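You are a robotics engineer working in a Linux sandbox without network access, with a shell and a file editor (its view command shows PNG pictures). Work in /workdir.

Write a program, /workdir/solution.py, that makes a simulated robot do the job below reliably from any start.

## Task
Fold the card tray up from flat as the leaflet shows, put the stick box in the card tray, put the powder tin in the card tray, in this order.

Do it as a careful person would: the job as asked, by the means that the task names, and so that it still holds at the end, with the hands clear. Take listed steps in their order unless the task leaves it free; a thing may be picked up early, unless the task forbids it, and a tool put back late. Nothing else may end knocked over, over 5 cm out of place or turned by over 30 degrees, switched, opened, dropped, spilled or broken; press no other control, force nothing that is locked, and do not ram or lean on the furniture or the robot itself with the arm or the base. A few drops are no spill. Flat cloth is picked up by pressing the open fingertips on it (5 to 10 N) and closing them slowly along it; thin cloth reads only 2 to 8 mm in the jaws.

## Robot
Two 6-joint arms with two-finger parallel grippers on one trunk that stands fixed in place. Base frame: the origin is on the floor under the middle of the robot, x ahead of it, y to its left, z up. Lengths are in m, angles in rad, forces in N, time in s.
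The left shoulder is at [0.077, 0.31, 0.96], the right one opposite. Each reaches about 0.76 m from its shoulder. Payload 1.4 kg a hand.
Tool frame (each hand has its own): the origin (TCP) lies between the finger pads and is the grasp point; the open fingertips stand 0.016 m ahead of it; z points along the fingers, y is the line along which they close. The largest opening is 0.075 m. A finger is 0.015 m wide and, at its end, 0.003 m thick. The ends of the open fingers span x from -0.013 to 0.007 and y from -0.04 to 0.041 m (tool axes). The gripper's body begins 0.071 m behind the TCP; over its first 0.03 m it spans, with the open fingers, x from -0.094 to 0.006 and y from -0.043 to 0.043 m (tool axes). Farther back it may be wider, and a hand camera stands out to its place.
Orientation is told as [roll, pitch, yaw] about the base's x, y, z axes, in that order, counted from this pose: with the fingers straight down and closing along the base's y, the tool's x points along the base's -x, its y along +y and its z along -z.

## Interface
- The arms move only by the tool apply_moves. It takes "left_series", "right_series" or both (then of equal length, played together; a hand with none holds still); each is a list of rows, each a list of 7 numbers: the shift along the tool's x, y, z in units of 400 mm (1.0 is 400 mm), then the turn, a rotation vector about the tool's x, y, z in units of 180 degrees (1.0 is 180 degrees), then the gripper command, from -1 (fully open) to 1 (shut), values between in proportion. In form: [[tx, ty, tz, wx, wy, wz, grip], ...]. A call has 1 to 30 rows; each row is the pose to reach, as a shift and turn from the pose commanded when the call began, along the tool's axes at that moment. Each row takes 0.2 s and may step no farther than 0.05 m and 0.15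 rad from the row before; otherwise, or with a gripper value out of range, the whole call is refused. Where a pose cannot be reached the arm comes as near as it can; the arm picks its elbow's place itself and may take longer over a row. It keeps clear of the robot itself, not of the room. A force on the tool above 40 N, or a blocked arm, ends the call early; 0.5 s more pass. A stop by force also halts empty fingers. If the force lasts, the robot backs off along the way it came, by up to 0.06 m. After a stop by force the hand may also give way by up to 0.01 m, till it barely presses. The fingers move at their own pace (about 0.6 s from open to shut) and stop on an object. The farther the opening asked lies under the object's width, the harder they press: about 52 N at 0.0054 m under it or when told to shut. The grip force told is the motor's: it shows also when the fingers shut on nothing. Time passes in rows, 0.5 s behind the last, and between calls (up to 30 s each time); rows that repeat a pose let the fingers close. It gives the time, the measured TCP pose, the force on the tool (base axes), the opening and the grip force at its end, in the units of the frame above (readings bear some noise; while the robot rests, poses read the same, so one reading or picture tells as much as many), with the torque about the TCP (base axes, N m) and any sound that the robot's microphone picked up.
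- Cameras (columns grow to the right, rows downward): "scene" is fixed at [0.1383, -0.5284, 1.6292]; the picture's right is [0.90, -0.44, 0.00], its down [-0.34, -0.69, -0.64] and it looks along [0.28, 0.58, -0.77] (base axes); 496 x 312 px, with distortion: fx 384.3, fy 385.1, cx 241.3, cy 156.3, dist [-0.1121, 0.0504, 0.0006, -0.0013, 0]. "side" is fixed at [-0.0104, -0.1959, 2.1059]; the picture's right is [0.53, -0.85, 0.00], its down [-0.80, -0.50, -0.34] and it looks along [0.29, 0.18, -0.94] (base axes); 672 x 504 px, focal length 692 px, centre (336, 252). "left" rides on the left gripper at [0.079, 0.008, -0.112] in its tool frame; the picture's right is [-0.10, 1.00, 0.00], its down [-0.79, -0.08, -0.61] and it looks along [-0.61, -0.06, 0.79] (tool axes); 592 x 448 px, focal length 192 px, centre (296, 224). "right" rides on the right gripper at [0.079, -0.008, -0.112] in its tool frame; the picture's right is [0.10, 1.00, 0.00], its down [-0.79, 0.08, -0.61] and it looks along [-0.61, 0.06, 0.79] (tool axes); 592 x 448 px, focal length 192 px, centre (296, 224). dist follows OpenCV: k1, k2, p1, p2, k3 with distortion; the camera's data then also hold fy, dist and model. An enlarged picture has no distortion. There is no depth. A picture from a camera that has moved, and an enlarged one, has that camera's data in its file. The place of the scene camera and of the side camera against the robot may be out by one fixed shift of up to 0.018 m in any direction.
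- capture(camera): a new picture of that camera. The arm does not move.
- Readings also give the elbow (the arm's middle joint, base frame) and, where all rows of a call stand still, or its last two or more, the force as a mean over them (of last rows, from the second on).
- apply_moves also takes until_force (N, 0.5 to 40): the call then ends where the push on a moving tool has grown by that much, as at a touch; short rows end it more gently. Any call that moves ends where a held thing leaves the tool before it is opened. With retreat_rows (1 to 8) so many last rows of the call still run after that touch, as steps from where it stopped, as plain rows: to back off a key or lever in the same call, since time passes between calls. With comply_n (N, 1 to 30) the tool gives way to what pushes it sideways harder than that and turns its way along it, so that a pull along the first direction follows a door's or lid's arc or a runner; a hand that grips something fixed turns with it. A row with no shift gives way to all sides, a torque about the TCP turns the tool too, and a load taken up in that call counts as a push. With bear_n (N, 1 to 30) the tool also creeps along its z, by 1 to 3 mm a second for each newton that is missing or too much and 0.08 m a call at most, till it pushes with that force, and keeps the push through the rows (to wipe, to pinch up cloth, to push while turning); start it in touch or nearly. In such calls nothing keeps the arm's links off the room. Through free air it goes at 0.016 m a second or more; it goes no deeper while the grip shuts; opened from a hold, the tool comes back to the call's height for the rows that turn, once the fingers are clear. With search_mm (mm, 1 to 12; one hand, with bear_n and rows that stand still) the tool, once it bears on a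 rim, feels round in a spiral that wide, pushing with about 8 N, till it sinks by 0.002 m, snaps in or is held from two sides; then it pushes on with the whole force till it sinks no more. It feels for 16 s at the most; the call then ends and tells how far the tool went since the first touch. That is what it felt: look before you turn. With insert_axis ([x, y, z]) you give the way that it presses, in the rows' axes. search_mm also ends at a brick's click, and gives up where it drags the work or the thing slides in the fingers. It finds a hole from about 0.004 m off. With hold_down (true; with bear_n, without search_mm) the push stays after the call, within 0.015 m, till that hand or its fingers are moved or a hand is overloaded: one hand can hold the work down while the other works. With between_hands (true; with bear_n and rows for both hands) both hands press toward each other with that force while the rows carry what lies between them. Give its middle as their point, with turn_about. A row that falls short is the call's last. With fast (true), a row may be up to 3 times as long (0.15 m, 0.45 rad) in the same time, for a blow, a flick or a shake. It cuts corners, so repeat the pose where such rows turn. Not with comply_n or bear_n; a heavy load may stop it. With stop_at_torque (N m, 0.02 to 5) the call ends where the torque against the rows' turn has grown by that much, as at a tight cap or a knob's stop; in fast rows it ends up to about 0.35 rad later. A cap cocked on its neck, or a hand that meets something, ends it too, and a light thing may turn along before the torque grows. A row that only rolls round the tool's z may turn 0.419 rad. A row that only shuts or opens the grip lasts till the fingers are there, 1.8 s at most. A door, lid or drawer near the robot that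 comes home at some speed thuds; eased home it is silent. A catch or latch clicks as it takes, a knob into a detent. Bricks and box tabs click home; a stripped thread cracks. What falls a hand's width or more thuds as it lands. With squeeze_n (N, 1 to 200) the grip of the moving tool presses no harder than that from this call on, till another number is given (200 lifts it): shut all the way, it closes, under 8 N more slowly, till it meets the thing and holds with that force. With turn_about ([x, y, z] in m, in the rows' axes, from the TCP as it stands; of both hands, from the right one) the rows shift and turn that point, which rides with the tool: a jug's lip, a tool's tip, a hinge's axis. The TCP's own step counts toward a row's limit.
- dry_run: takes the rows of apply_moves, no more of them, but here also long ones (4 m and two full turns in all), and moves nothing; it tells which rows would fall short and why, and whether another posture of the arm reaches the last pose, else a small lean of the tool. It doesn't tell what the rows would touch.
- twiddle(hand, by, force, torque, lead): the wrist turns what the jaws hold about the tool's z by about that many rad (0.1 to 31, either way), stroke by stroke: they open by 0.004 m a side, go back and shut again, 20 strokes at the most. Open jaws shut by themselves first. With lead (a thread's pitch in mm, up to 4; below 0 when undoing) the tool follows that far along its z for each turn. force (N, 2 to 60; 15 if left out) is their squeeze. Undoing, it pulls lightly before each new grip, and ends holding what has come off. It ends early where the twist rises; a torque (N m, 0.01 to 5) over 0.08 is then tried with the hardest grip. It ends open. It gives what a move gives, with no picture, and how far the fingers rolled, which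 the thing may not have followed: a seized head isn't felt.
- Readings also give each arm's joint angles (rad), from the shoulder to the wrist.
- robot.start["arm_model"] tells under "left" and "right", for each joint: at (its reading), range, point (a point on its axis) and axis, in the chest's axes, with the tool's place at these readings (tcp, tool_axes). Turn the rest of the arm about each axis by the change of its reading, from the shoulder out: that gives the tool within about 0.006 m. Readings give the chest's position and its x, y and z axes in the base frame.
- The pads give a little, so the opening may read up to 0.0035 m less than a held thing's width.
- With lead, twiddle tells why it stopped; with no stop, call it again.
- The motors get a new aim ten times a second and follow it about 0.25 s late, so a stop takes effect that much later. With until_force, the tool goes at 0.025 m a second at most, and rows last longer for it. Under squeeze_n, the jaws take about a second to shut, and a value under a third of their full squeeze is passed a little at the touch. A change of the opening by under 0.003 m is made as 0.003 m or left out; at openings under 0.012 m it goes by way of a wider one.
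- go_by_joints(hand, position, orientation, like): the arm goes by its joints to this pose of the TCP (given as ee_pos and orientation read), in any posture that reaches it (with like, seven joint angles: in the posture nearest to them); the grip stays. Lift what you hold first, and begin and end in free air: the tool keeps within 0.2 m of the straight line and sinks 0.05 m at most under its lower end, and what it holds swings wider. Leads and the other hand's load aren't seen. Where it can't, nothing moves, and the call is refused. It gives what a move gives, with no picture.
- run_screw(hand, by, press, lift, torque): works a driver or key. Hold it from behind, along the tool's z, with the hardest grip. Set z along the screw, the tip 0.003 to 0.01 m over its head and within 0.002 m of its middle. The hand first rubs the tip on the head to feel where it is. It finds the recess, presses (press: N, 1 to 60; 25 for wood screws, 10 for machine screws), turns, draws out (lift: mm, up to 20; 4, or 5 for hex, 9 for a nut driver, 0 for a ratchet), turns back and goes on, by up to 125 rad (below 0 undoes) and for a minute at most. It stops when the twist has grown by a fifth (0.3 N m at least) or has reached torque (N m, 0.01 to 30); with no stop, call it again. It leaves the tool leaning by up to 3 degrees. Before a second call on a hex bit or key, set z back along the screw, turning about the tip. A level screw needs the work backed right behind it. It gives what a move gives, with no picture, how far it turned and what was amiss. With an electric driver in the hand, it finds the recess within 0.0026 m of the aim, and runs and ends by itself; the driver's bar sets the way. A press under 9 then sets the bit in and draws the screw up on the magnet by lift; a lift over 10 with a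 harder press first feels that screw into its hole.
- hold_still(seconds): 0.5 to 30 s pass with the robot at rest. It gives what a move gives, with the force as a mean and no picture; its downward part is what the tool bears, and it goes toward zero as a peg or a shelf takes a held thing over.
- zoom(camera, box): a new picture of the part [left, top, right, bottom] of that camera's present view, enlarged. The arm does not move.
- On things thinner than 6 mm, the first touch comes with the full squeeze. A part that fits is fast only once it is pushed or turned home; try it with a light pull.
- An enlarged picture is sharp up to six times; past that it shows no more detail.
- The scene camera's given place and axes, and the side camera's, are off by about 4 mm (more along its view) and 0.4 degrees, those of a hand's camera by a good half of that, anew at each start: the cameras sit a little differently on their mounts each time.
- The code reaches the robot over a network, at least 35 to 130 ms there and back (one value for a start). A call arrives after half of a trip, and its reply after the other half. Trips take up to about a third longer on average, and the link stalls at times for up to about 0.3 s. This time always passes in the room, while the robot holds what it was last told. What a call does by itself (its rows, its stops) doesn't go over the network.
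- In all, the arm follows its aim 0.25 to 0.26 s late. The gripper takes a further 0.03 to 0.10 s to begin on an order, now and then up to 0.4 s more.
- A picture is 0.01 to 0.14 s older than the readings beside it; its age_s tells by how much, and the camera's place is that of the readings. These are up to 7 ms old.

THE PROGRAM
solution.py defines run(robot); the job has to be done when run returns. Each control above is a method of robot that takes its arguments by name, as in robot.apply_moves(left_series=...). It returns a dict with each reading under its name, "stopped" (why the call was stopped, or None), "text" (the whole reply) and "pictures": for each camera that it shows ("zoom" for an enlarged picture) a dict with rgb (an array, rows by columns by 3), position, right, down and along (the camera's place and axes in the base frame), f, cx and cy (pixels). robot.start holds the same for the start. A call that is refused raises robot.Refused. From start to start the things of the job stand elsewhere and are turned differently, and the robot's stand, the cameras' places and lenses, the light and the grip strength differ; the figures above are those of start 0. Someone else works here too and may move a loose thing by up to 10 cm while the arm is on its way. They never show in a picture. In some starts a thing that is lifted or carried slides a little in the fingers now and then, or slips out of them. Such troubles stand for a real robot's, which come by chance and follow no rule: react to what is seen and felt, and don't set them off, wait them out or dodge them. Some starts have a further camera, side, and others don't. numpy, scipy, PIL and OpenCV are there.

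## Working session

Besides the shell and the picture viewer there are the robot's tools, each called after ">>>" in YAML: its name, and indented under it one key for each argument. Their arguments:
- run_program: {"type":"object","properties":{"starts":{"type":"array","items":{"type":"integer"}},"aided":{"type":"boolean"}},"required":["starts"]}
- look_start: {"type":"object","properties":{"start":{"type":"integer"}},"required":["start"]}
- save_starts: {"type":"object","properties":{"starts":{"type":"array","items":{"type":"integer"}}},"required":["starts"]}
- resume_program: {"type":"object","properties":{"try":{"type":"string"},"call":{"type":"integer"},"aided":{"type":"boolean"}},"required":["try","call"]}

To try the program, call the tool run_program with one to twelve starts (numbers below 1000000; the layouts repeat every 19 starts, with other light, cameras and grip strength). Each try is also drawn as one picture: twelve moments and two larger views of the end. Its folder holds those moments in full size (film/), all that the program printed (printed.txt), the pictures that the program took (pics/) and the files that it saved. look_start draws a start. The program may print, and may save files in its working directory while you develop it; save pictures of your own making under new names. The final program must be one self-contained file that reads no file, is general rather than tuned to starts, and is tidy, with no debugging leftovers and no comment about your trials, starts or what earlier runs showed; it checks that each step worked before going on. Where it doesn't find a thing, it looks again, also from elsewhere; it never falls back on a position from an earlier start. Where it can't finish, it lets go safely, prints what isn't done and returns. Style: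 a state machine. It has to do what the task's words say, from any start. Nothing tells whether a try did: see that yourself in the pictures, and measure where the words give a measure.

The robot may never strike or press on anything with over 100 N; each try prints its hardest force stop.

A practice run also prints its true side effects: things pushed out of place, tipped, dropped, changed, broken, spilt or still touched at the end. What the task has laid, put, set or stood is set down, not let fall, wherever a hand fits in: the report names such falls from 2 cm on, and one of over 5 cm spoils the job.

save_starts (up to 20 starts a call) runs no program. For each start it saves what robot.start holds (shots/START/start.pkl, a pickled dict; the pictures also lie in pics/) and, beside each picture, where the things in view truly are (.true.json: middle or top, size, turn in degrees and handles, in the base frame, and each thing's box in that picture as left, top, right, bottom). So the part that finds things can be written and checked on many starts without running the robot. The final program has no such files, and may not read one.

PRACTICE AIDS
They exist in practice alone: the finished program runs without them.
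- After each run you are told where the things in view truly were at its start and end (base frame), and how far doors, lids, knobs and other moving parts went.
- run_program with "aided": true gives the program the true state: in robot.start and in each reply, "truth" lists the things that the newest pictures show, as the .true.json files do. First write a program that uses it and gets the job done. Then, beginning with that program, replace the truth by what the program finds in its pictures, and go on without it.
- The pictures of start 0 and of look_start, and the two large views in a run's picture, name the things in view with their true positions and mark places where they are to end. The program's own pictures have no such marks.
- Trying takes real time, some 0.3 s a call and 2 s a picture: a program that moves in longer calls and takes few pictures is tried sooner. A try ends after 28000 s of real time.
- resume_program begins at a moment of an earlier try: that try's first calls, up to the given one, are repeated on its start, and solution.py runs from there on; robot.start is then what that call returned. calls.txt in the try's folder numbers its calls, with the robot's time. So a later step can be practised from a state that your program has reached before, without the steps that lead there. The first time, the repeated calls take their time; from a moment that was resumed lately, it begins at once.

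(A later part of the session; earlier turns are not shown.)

View /tmp/m.png

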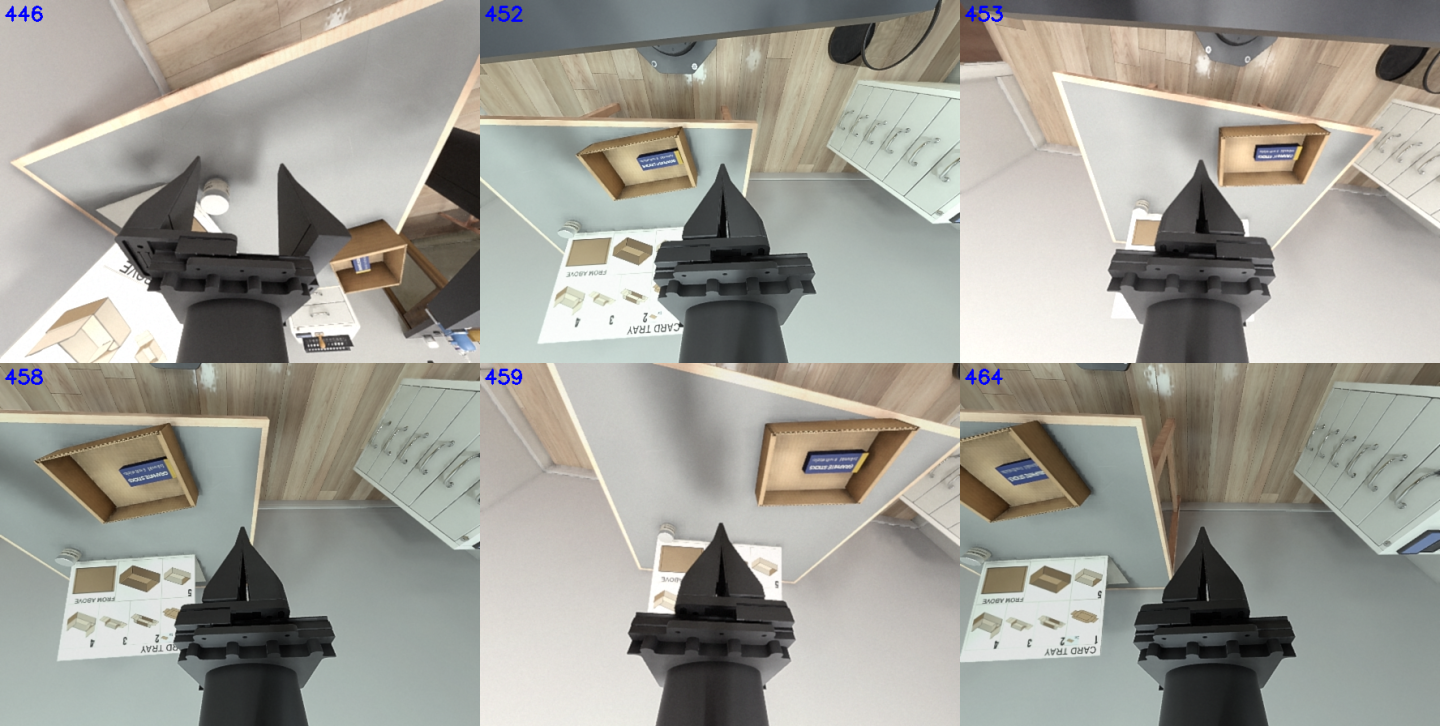

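```bash
cd /workdir && wc -l src/*.py && cat src/d_sight.py
```

```text
  338 src/a_geom.py
  469 src/c_plan.py
  437 src/d_sight.py
  422 src/e_job.py
  109 src/y_truth.py
 1775 total
# ---------------------------------------------------------------------------------- pictures

def sample(image, pixels):
    """The image's two channels at these pixels; NaN outside it."""
    count = pixels.size // 2
    grid = np.resize(np.clip(pixels, -1e4, 1e4).astype(np.float32), (count // 1024 + 1, 1024, 2))
    found = cv2.remap(image, grid, None, cv2.INTER_LINEAR, borderValue=(np.nan,) * 4)
    return found.reshape(-1, 2)[:count].reshape(pixels.shape)


class View:
    """A picture from a hand's camera, as logarithms of brightness and warmth; NaN where an arm is."""

    def __init__(self, picture, tip, mount=0 * Z, covers=()):
        self.rgb, self.tip = picture['rgb'], tip
        self.focal, self.centre = picture['f'], vec(picture['cx'], picture['cy']) - 0.5
        axes = np.stack([picture[axis] for axis in ('right', 'down', 'along')], 1)
        self.read = Frame(picture['position'] + mount, Rotation.from_matrix(axes).as_matrix())
        red, green, blue = cv2.split(cv2.GaussianBlur(self.rgb.astype(np.float32), (0, 0), 0.6) + 12)
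        self.tones = cv2.merge([np.log((red + green + blue) / 3 + 40), np.log((0.7 * red + 0.3 * green) / blue)])
        mask = np.zeros(red.shape, np.uint8)
        for points in covers:
            points = points[(points - self.read.pos) @ self.read.rot[:, 2] > 0.02]
            if len(points) > 2:
                cv2.fillConvexPoly(mask, cv2.convexHull(self.pixels(self.read, points).astype(np.int32)), 1)
        self.tones[mask > 0] = np.nan

    def camera(self, error, frame=BASE):
        """Where the camera truly is, in that frame."""
        spin = turn(np.radians(error[3:]))
        pos = self.tip + error[:3] / 1000 + spin @ (self.read.pos - self.tip)
        return Frame((pos - frame.pos) @ frame.rot, frame.rot.T @ spin @ self.read.rot)

    def pixels(self, camera, points):
        local = (points - camera.pos) @ camera.rot
        return local[..., :2] / np.maximum(local[..., 2:], 1e-4) * self.focal + self.centre

    def at(self, camera, points):
        return sample(self.tones, self.pixels(camera, points))


# ---------------------------------------------------------------------------------- finding outlines

# Points on an outline (mm), the way out at each, and a judge of the tones inside less those outside.
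# Where the outline faces the camera, which the judge is told too, it lies `drop` mm lower.
Pattern = namedtuple('Pattern', 'points outward judge drop', defaults=(0,))


def any_step(difference, _=None):
    size = np.hypot(difference[..., 0], difference[..., 1])
    return size / (size + 0.12)


def step_of(brighter, warmer):
    return lambda difference, _=None: np.clip(difference @ (brighter, warmer), -1, 1)


def lines(judge, count, *sides):
    return Pattern(np.vstack([np.linspace(start, end, count) for start, end, _ in sides]),
                   np.repeat([outward for _, _, outward in sides], count, 0), judge)


def dark_box(difference, _):
    """Both long sides have to be darker and bluer than the ground; either end may bear a bright band."""
    marks = step_of(-1, -2)(difference)
    return np.hstack([np.minimum(marks[:, :8], marks[:, 8:16])] * 2 + [abs(marks[:, 16:]) / 2])


def lidded_tin(difference, facing):
    """The lid has to show all the way round, brighter than its skirt; under that come a warm label and the foot."""
    (lid, skirt, foot), near = np.split(difference, 3, 1), facing[:, :30]
    lid = np.maximum(step_of(8, 0)(lid), np.where(near, -1, any_step(lid)))
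    lid = np.min([np.roll(lid, by, 1) for by in (0, 10, 20)], 0)
    return np.hstack([lid, lid, np.where(near, np.minimum(step_of(-3, -10)(skirt), 2 * any_step(foot)), np.nan)])


BOX, TIN, LEAFLET = 'stick box', 'powder tin', 'leaflet'
SIZES = {BOX: vec(105, 36, 22), TIN: vec(44, 44, 44)}
LEAFLET_SIZE, LEAFLET_UP = vec(420, 6, 328), swung(Z, V, 35)
AROUND = np.array([swung(U, V, angle) for angle in range(0, 360, 12)] * 3)
TOPS = {BOX: lines(dark_box, 4, *[((u, sv * 18, 22), (u + 33, sv * 18, 22), sv * V) for sv in (-1, 1) for u in (-38, 5)],
                   *[((su * 52.5, -14, 22), (su * 52.5, 14, 22), su * U) for su in (-1, 1)])._replace(drop=22),
        TIN: Pattern(22 * AROUND + 44 * Z, AROUND, lidded_tin, np.repeat([0, 12, 44], 30))}
OPEN_FINGERS = lines(any_step, 8, *[(vec(*start) * (1, side, 1), vec(*end) * (1, side, 1), V) for side in (-1, 1) for start, end in (
    ((5, 40.5, 14), (5, 44.4, -8)), ((2.8, 37.4, 16), (-12, 38.5, 16)), ((-14, 38.6, 13), (-26, 38.4, -4)))])
LEAFLET_FOOT = lines(step_of(7, -4), 10, (-200 * U, -10 * U, -V), (10 * U, 200 * U, -V),
                     *[(su * 210 * U + 10 * LEAFLET_UP, su * 210 * U + 120 * LEAFLET_UP, su * U) for su in (-1, 1)])
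CONVINCING = {BOX: 0.15, TIN: 0.22}
WITHIN_REACH = vec(0.46, 0, 0.74)
TABLE_RIM = lines(step_of(0, -5), 40, (-300 * U, 300 * U, V))


def grid(middle, step, *spans):
    return middle + np.stack(np.meshgrid(*(np.arange(-span, span + step / 2, step) for span in spans)), -1).reshape(-1, 3)


def search(sights, pattern, places, yaws, width):
    """For each yaw the score and frame of the place where the pattern fits best; the best of them first."""
    found = []
    for yaw in yaws:
        points, outward = places[:, None] + pattern.points @ yawed(yaw).T / 1000, pattern.outward @ yawed(yaw).T / 1000
        marks = []
        for view, camera in sights:
            facing = ((camera.pos - points) * outward).sum(-1) > 0
            rim = points - (pattern.drop * facing)[..., None] * Z / 1000
            inside, outside = (view.pixels(camera, rim + way * outward) for way in (-width, width))
            blur = 0.7 * unit(outside - inside)
            marks.append(pattern.judge(sample(view.tones, inside - blur) - sample(view.tones, outside + blur), facing))
        marks = np.hstack(marks)
        scores = np.nansum(marks, 1) / (np.isfinite(marks).sum(1) + len(pattern.points) / 2)
        found.append((scores.max(), Frame(places[scores.argmax()], yawed(yaw))))
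    return sorted(found, key=lambda entry: -entry[0])


def find_mount(view, tool):
    """How far, in tool axes, the camera sits from its given place, judged by the open fingers."""
    shift = 0 * Z
    for step in (0.001, 0.0002):
        shifts = grid(shift, step, *[8 * step] * 3)
        shift = search([(view, view.camera(NO_ERROR, tool))], OPEN_FINGERS, shifts, [0], 0.25)[0][1].pos
    return -shift


def find_thing(sight, name, places):
    """How well the box or the tin was seen, and its block."""
    _, near = search([sight], TOPS[name], places, range(0, 180, 15) if name == BOX else [0], 4)[0]
    yaws = heading(near.rot[:, 0]) + np.arange(-10, 11, 2) if name == BOX else [0]
    score, foot = search([sight], TOPS[name], grid(near.pos, 0.001, 0.014, 0.014, 0), yaws, 1.5)[0]
    return score, Block(foot.pos + SIZES[name] * Z / 2000, foot.rot, SIZES[name] / 2000)
< truncated lines 188-242 >
...rows[:, :6].reshape(-1, 2, 3), rows[:, 6:9], rows[:, 9:12], rows[:, 12].astype(int), rows[:, 13] > 0)


def behind_card(points, eye, sheets, reach):
    """Which rays from the eye meet one of the sheets before `reach` times the way to the points."""
    hidden, rays = np.zeros(len(points), bool), points - eye
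    for corners, axes in sheets:
        share = (corners[0] - eye) @ axes[:, 2] / (rays @ axes[:, 2] + 1e-12)
        hits, outline = (eye + rays * share[:, None]) @ axes[:, :2], corners @ axes[:, :2]
        outward = (np.roll(outline, -1, 0) - outline) @ [[0, 1], [-1, 0]]
        hidden |= (share > 0) & (share < reach) & (hits @ outward.T < (outline * outward).sum(1)).all(1)
    return hidden


def edges_from(eye, folds):
    """The tray's edges from there: the rims that show, a way across, which are in sight and which are outline."""
    edges, sheets = tray_edges(folds), panels(folds).values()
    rays = edges.rims.mean(1) - eye
    nearer = np.linalg.norm(edges.rims - eye, axis=2).argmin(1)
    rims = np.stack([nearer, np.where((edges.outward * rays).sum(1) < 0, 1 - nearer, nearer)], 1)
    edges = edges._replace(rims=np.take_along_axis(edges.rims, rims[..., None], 1))
    points, across = edges.rims.mean(1) - 0.001 * unit(rays), unit(np.cross(edges.along, rays))
    bent = np.array([folds.get(name, 0) > 25 for name in NAMES])[edges.panel]
    shown = (edges.outward.any(1) | bent) & ~behind_card(points, eye, sheets, 1)
    before, beyond = (behind_card(points + way * across, eye, sheets, 9) for way in (-0.005, 0.005))
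    return edges, rims, across * np.where(beyond, -1, 1)[:, None], shown, before != beyond


def match_edges(view, camera, folds, reach):
    """For each piece in sight, how much the picture looks like it at offsets of up to `reach` pixels."""
    edges, rims, across, shown, outline = edges_from(camera.pos, folds)
    seen = np.flatnonzero(shown & np.isfinite(view.at(camera, edges.rims.mean(1))[:, 0]))
    ends, along = edges.rims[seen], edges.along[seen]
    line = view.pixels(camera, ends.mean(1)[:, None] + along[:, None] * np.linspace(-0.4, 0.4, 5)[:, None])
    pixels, normal = line[:, 2], unit((across[seen] @ camera.rot)[:, :2])
    half = np.minimum(abs(((view.pixels(camera, ends[:, 0]) - pixels) * normal).sum(1)), 5)
    offsets = np.arange(-reach - 9, reach + 9.1, 0.5)
    patch = sample(view.tones, line[:, :, None] + offsets[:, None] * normal[:, None, None])
    profile, flutes = patch.mean(1), patch[:, :, 18:-18, 0].var(1)
    if not len(seen):
        raise Trouble('the tray is out of sight')

    def at(shift):
        columns = np.arange(18, len(offsets) - 18) + 2 * shift[:, None]
        return sample(profile, np.stack(np.broadcast_arrays(columns, np.arange(len(seen))[:, None]), -1))

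    strength = sum(any_step((at(rim + 0.8) - at(rim - 0.8)) * (1, 1.5)) for rim in (-half, half)) / 2
    cooler = (at(-half - 2.5) - at(half + 2.5))[..., 1] / 0.25
    strength *= np.where(outline[seen, None], np.clip(0.4 + cooler, 0.1, 1), np.clip(1.6 - abs(cooler), 0.3, 1))
    strength = np.maximum(strength, ((half > 1.5) & edges.fluted[seen])[:, None] * flutes / (flutes + 0.02))
    # Pieces that fall on one another in the picture share their say.
    apart, run = pixels - pixels[:, None], (line[:, 4] - line[:, 0]) / 0.8
    overlap = (np.maximum(1 - abs(apply(apart, run)) / (run ** 2).sum(1)[:, None], 0)
               * np.exp(-(apply(apart, normal) / (2.5 + half + half[:, None])) ** 2) * (normal @ normal.T) ** 4)
    worth = np.minimum(np.linalg.norm(run, axis=1) / 8, 1.5) / overlap.sum(1)
    return Match(seen, rims[seen], pixels, normal, offsets[18:-18], np.nan_to_num(strength), worth)


class Fit:
    """Fits the arms' faults (36), the tray's place (4) and its folds to a view, given their covariance.

    `link` takes these unknowns to what the view depends on: the hand's error (6), the place and the folds.
    """

    def __init__(self, view, error, link, tray, folds, doubt):
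        self.view, self.error, self.link, self.tray, self.folds, self.doubt = view, error, link, tray, folds, doubt
        self.change = np.zeros(len(doubt))

    def state(self, more=0):
        change = self.link @ self.change + more
        return (self.error + change[:6], Frame(self.tray.pos + change[6:9] / 1000, yawed(change[9]) @ self.tray.rot),
                {hinge: self.folds[hinge] + step for hinge, step in zip(HINGES, change[10:])})

    def match(self, reach, angles=()):
        error, tray, folds = self.state()
        return match_edges(self.view, self.view.camera(error, tray), folds | dict(angles), reach)

    def rate(self, reach, angles=()):
        match = self.match(reach, angles)
        return (np.minimum(match.strength.max(1), 0.6) - 0.27) @ match.worth

    def slopes(self, match):
        """Pixels that each piece moves sideways for a unit of each unknown."""
        columns, rims = [], tray_edges(self.state()[2]).rims
        for index, nudge in enumerate(np.eye(len(self.link)) / 100):
            error, tray, folds = self.state(nudge)
            moved = tray_edges(folds).rims if index >= 10 else rims
            pixels = self.view.pixels(self.view.camera(error, tray), moved[match.seen[:, None], match.rims].mean(1))
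            columns.append(100 * ((pixels - match.pixels) * match.normal).sum(1))
        return np.stack(columns, 1) @ self.link

    def refine(self, reaches=(28, 12, 5)):
        """Each round starts from several guesses, draws each to the nearest edges and keeps the best."""
        prior, spread = np.linalg.inv(self.doubt), np.linalg.cholesky(self.doubt).T
        for reach in reaches:
            match = self.match(reach)
            slopes = self.slopes(match)
            peaks = match.strength * (match.strength >= cv2.dilate(match.strength, np.ones((1, 7))))
            order = np.argsort(-peaks)[:, :reach // 3 + 2]
            offsets, peaks = match.offsets[order], np.minimum(np.take_along_axis(peaks, order, 1), 0.6)
            steps = np.random.default_rng(0).normal(size=(2 * reach, len(prior))) @ spread * reach / 28
            steps[0] = 0
            for blur in np.geomspace(reach / 3, max(reach / 12, 0.8), 12):
                weights = peaks ** 4 * np.exp(-((offsets - (steps @ slopes.T)[..., None]) / blur) ** 2 / 2)
                weights *= match.worth[:, None] / (weights.sum(2, keepdims=True) + 0.015)
                information = slopes.T * weights.sum(2)[:, None] @ slopes / (2 + blur ** 2) + prior
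                pull = (weights * offsets).sum(2) @ slopes / (2 + blur ** 2) - self.change @ prior
                steps = np.linalg.solve(information, pull[..., None])[..., 0]
            changes = self.change + steps
            best = np.argmax(weights.sum((1, 2)) - (changes @ prior * changes).sum(1) / 4)
            self.change = changes[best]
        match = self.match(1)
        self.doubt_left = np.linalg.inv((information[best] + information[best].T) / 2)
        edges = tray_edges(self.state()[2])
        self.found, self.panel, self.points = match.strength.max(1) > 0.33, edges.panel[match.seen], edges.rims[match.seen, 0]
        self.score = self.rate(1)
        return self

    def scan(self, hinges, trials, margin):
        """Tries other angles for these hinges. Those far from the present ones have to win by the margin."""
        trials = [dict(zip(hinges, np.ravel(angles))) for angles in trials]
        free = np.r_[np.zeros(40), [hinge in hinges for hinge in HINGES]]
        doubt, rivals = self.doubt + np.diag(64 * free), [(self.score, self)]
        scores = vec(*(self.rate(4, angles) for angles in trials)) - self.rate(4)
        for index in np.argsort(-scores)[:min(3, sum(scores > 0))]:
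            rival = Fit(self.view, self.error, self.link, self.tray, self.folds | trials[index], doubt)
            rival.change = self.change * (1 - free)
            folds = rival.refine((10, 5)).state()[2]
            leap = sum(abs(folds[hinge] - self.folds[hinge]) for hinge in hinges)
            rivals.append((rival.score - np.interp(leap, (10, 40), (0.4, margin)), rival))
        return max(rivals, key=lambda entry: entry[0])[1]

    def share_found(self, world):
        """The share of the pieces in sight that were found; against the wooden floor they need not show."""
        error, tray, _ = self.state()
        eye = self.view.camera(error, tray).pos
        ground = eye + (self.points - eye) * eye[2] / (eye - self.points)[:, 2:]
        return self.found.sum() / max(1, sum(self.found | (world.on_table(tray.pos + ground @ tray.rot.T) > 0)))

    def pieces(self, names):
        return np.isin(self.panel, [NAMES.index(name) for name in names])

    def lost(self, names):
        """Whether these panels are in sight but not where they are thought to be."""
        found = self.found[self.pieces(names)]
        return len(found) > 5 and found.mean() < 0.55


def likely_places(view, error, tray, folds, span, turns):
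    """Places round the tray's last one where its outline parts warm card from cool table."""
    edges, _, across, shown, outline = edges_from(view.camera(error, tray).pos, folds)
    pieces = np.flatnonzero(shown & outline)[::2]
    pattern = Pattern(1000 * edges.rims[pieces].mean(1), across[pieces], step_of(0, 5))
    yaws = heading(tray.rot[:, 0]) + np.arange(-turns, turns + 1, 4)
    return [place for _, place in search([(view, view.camera(error))], pattern, grid(tray.pos, 0.01, span, span, 0), yaws, 8)[:3]]


class Eyes:
    """Keeps the world, and each hand's error against its readings, up to date from the hands' cameras."""

    PASSING = vec(2, 2, 2, 0.6, 0.6, 0.5)
    FAULTS = np.r_[PASSING, 8, 8, 8, 1, 1, 1, 0.7, 0.7, 0.7, 2, 2, 2]
    CREEP = vec(0.7, 0.7, 0.1, 0.3, *[2] * len(HINGES))
    ADRIFT = vec(15, 15, 0, 5, *[4] * len(HINGES))
    MARGINS = {'wall': 2.5, 'ear': 1.2, 'outer': 2.5}
    TRIALS = {'wall': range(0, 112, 3), 'ear': range(-15, 112, 3),
              'outer': [(outer, bend / 2, bend / 2) for outer in range(0, 91, 5) for bend in range(0, 181, 10)]}

    def __init__(self, arms, world):
        self.arms, self.world = arms, world
        self.mount, self.unseen, self.seen_folds = {}, set(), dict(world.folds)
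        self.doubt = np.diag(np.r_[self.FAULTS, self.FAULTS, 30, 30, 10, 8, np.zeros(len(HINGES))] ** 2)

    def error(self, hand, pose=None):
        """How far the fingertips lie off their reading, at that pose or where they are."""
        return fault_slopes(hand, *(pose or self.arms.pose(hand))[:2]) @ self.world.faults

    def view(self, hand):
        arms = self.arms
        picture, tool = arms.call('capture', camera=hand)['pictures'][hand], Frame(*arms.pose(hand))
        tip = tool.pos + tool.rot @ TIP / 1000
        if hand not in self.mount:
            self.mount[hand] = find_mount(View(picture, tip), tool)
        own, other = (arm_covers(each, joints(each, *arms.pose(each)), arms.opening(each), margin)
                      for each, margin in ((hand, 0.006), (OTHER[hand], 0.008)))
        return View(picture, tip, tool.rot @ self.mount[hand], own[:4] + other)

    def expect(self, folds=(), slide=4):
        """Notes what a stroke should have done, and that it may have slid the tray by so many mm."""
        self.world.folds.update(folds)
        self.unseen.update(folds)
        self.doubt += np.diag(np.r_[np.zeros(36), slide, slide, 0, slide / 3, [7 * (hinge in folds) for hinge in HINGES]] ** 2)

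    def look(self, hand, thoroughly=False):
        """Finds the tray anew; a thorough look also finds folds that are far off. Gives the view and its camera."""
        world, view = self.world, self.view(hand)
        passing = np.arange(6) + 18 * HANDS.index(hand)
        world.faults[passing] = self.doubt[passing] = self.doubt[:, passing] = 0
        self.doubt[passing, passing] = self.PASSING ** 2
        error, link = self.error(hand), block_diag(fault_slopes(hand, *self.arms.pose(hand)), np.eye(len(self.CREEP)))
        stiff = vec(1, 1, 1, 1, *(0.1 if hinge in world.fast_folds() else 1 for hinge in HINGES))

        def fits(places, folds, spread):
            doubt = self.doubt + np.diag(np.r_[np.zeros(36), spread * stiff] ** 2)
            return [Fit(view, error, link, place, folds, doubt).refine() for place in places]

        if world.tray is None:
            places = likely_places(view, error, Frame(WITHIN_REACH, yawed(-90)), world.folds, 0.28, 48)
            rivals = fits(places, world.folds, self.CREEP)
        else:
            fit, *rivals = fits([world.tray], world.folds, self.CREEP) + fits([world.tray], world.folds, self.ADRIFT)
            if fit.found.mean() < 0.75 or self.doubt[36, 36] > 200:
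                for folds in [world.folds] + [self.seen_folds] * (self.seen_folds != world.folds):
                    rivals += fits(likely_places(view, error, world.tray, folds, 0.13, 32), folds, self.ADRIFT)
            rivals = [fit] + [rival for rival in rivals if rival.score > fit.score + 3]
        fit = max(rivals, key=lambda rival: rival.score)
        for part in PARTS if thoroughly else ():
            fit = self.find_fold(fit, part)
        if fit.share_found(world) < 0.5:
            raise Trouble(f'the {hand} camera does not find the tray')
        _, world.tray, world.folds = fit.state()
        world.folds.update(world.fast_folds())
        self.seen_folds = dict(world.folds)
        world.faults, self.doubt = world.faults + fit.change[:36], fit.doubt_left
        return view, view.camera(self.error(hand))

    def find_fold(self, fit, part):
        kind, angle = part[0][0], fit.folds[part[0]]
        if part[0] in self.unseen:
            fit = fit.scan(part, self.TRIALS[kind], self.MARGINS[kind])
        elif fit.lost(part) and angle > 15:
            fit = fit.scan(part, self.TRIALS[kind], 2 * self.MARGINS[kind])
        elif kind == 'wall' and angle > 50:
            fit = fit.scan(part, angle + np.arange(-12, 13, 3), 1)
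        if fit.found[fit.pieces(part)].sum() > 6:
            self.unseen -= set(part)
        return fit

    def locate(self, name, sights, span):
        """Finds the box or the tin within `span` of where it was, or of the tray. Tells whether it did."""
        world = self.world
        middle = world.things.get(name, world.tray).pos * (1, 1, 0) + world.tray.pos * Z
        places = grid(middle, 0.008 if name == BOX else 0.005, span, span, 0)
        free = (world.on_table(places) > -0.02) & (world.before_leaflet(places) > 0.01) & (abs(places[:, 0] - 0.52) < 0.34)
        if name == TIN:
            free &= block_gap(places, world.things[BOX]) > 0.015
        found = [(*find_thing(sight, name, places[free]), sight[1]) for sight in sights]
        score, block = max(((score - math.dist(camera.pos, block.pos) / 3, block) for score, block, camera in found),
                           key=lambda entry: entry[0])
        if score > CONVINCING[name]:
            world.things[name] = block
        return score > CONVINCING[name]
```

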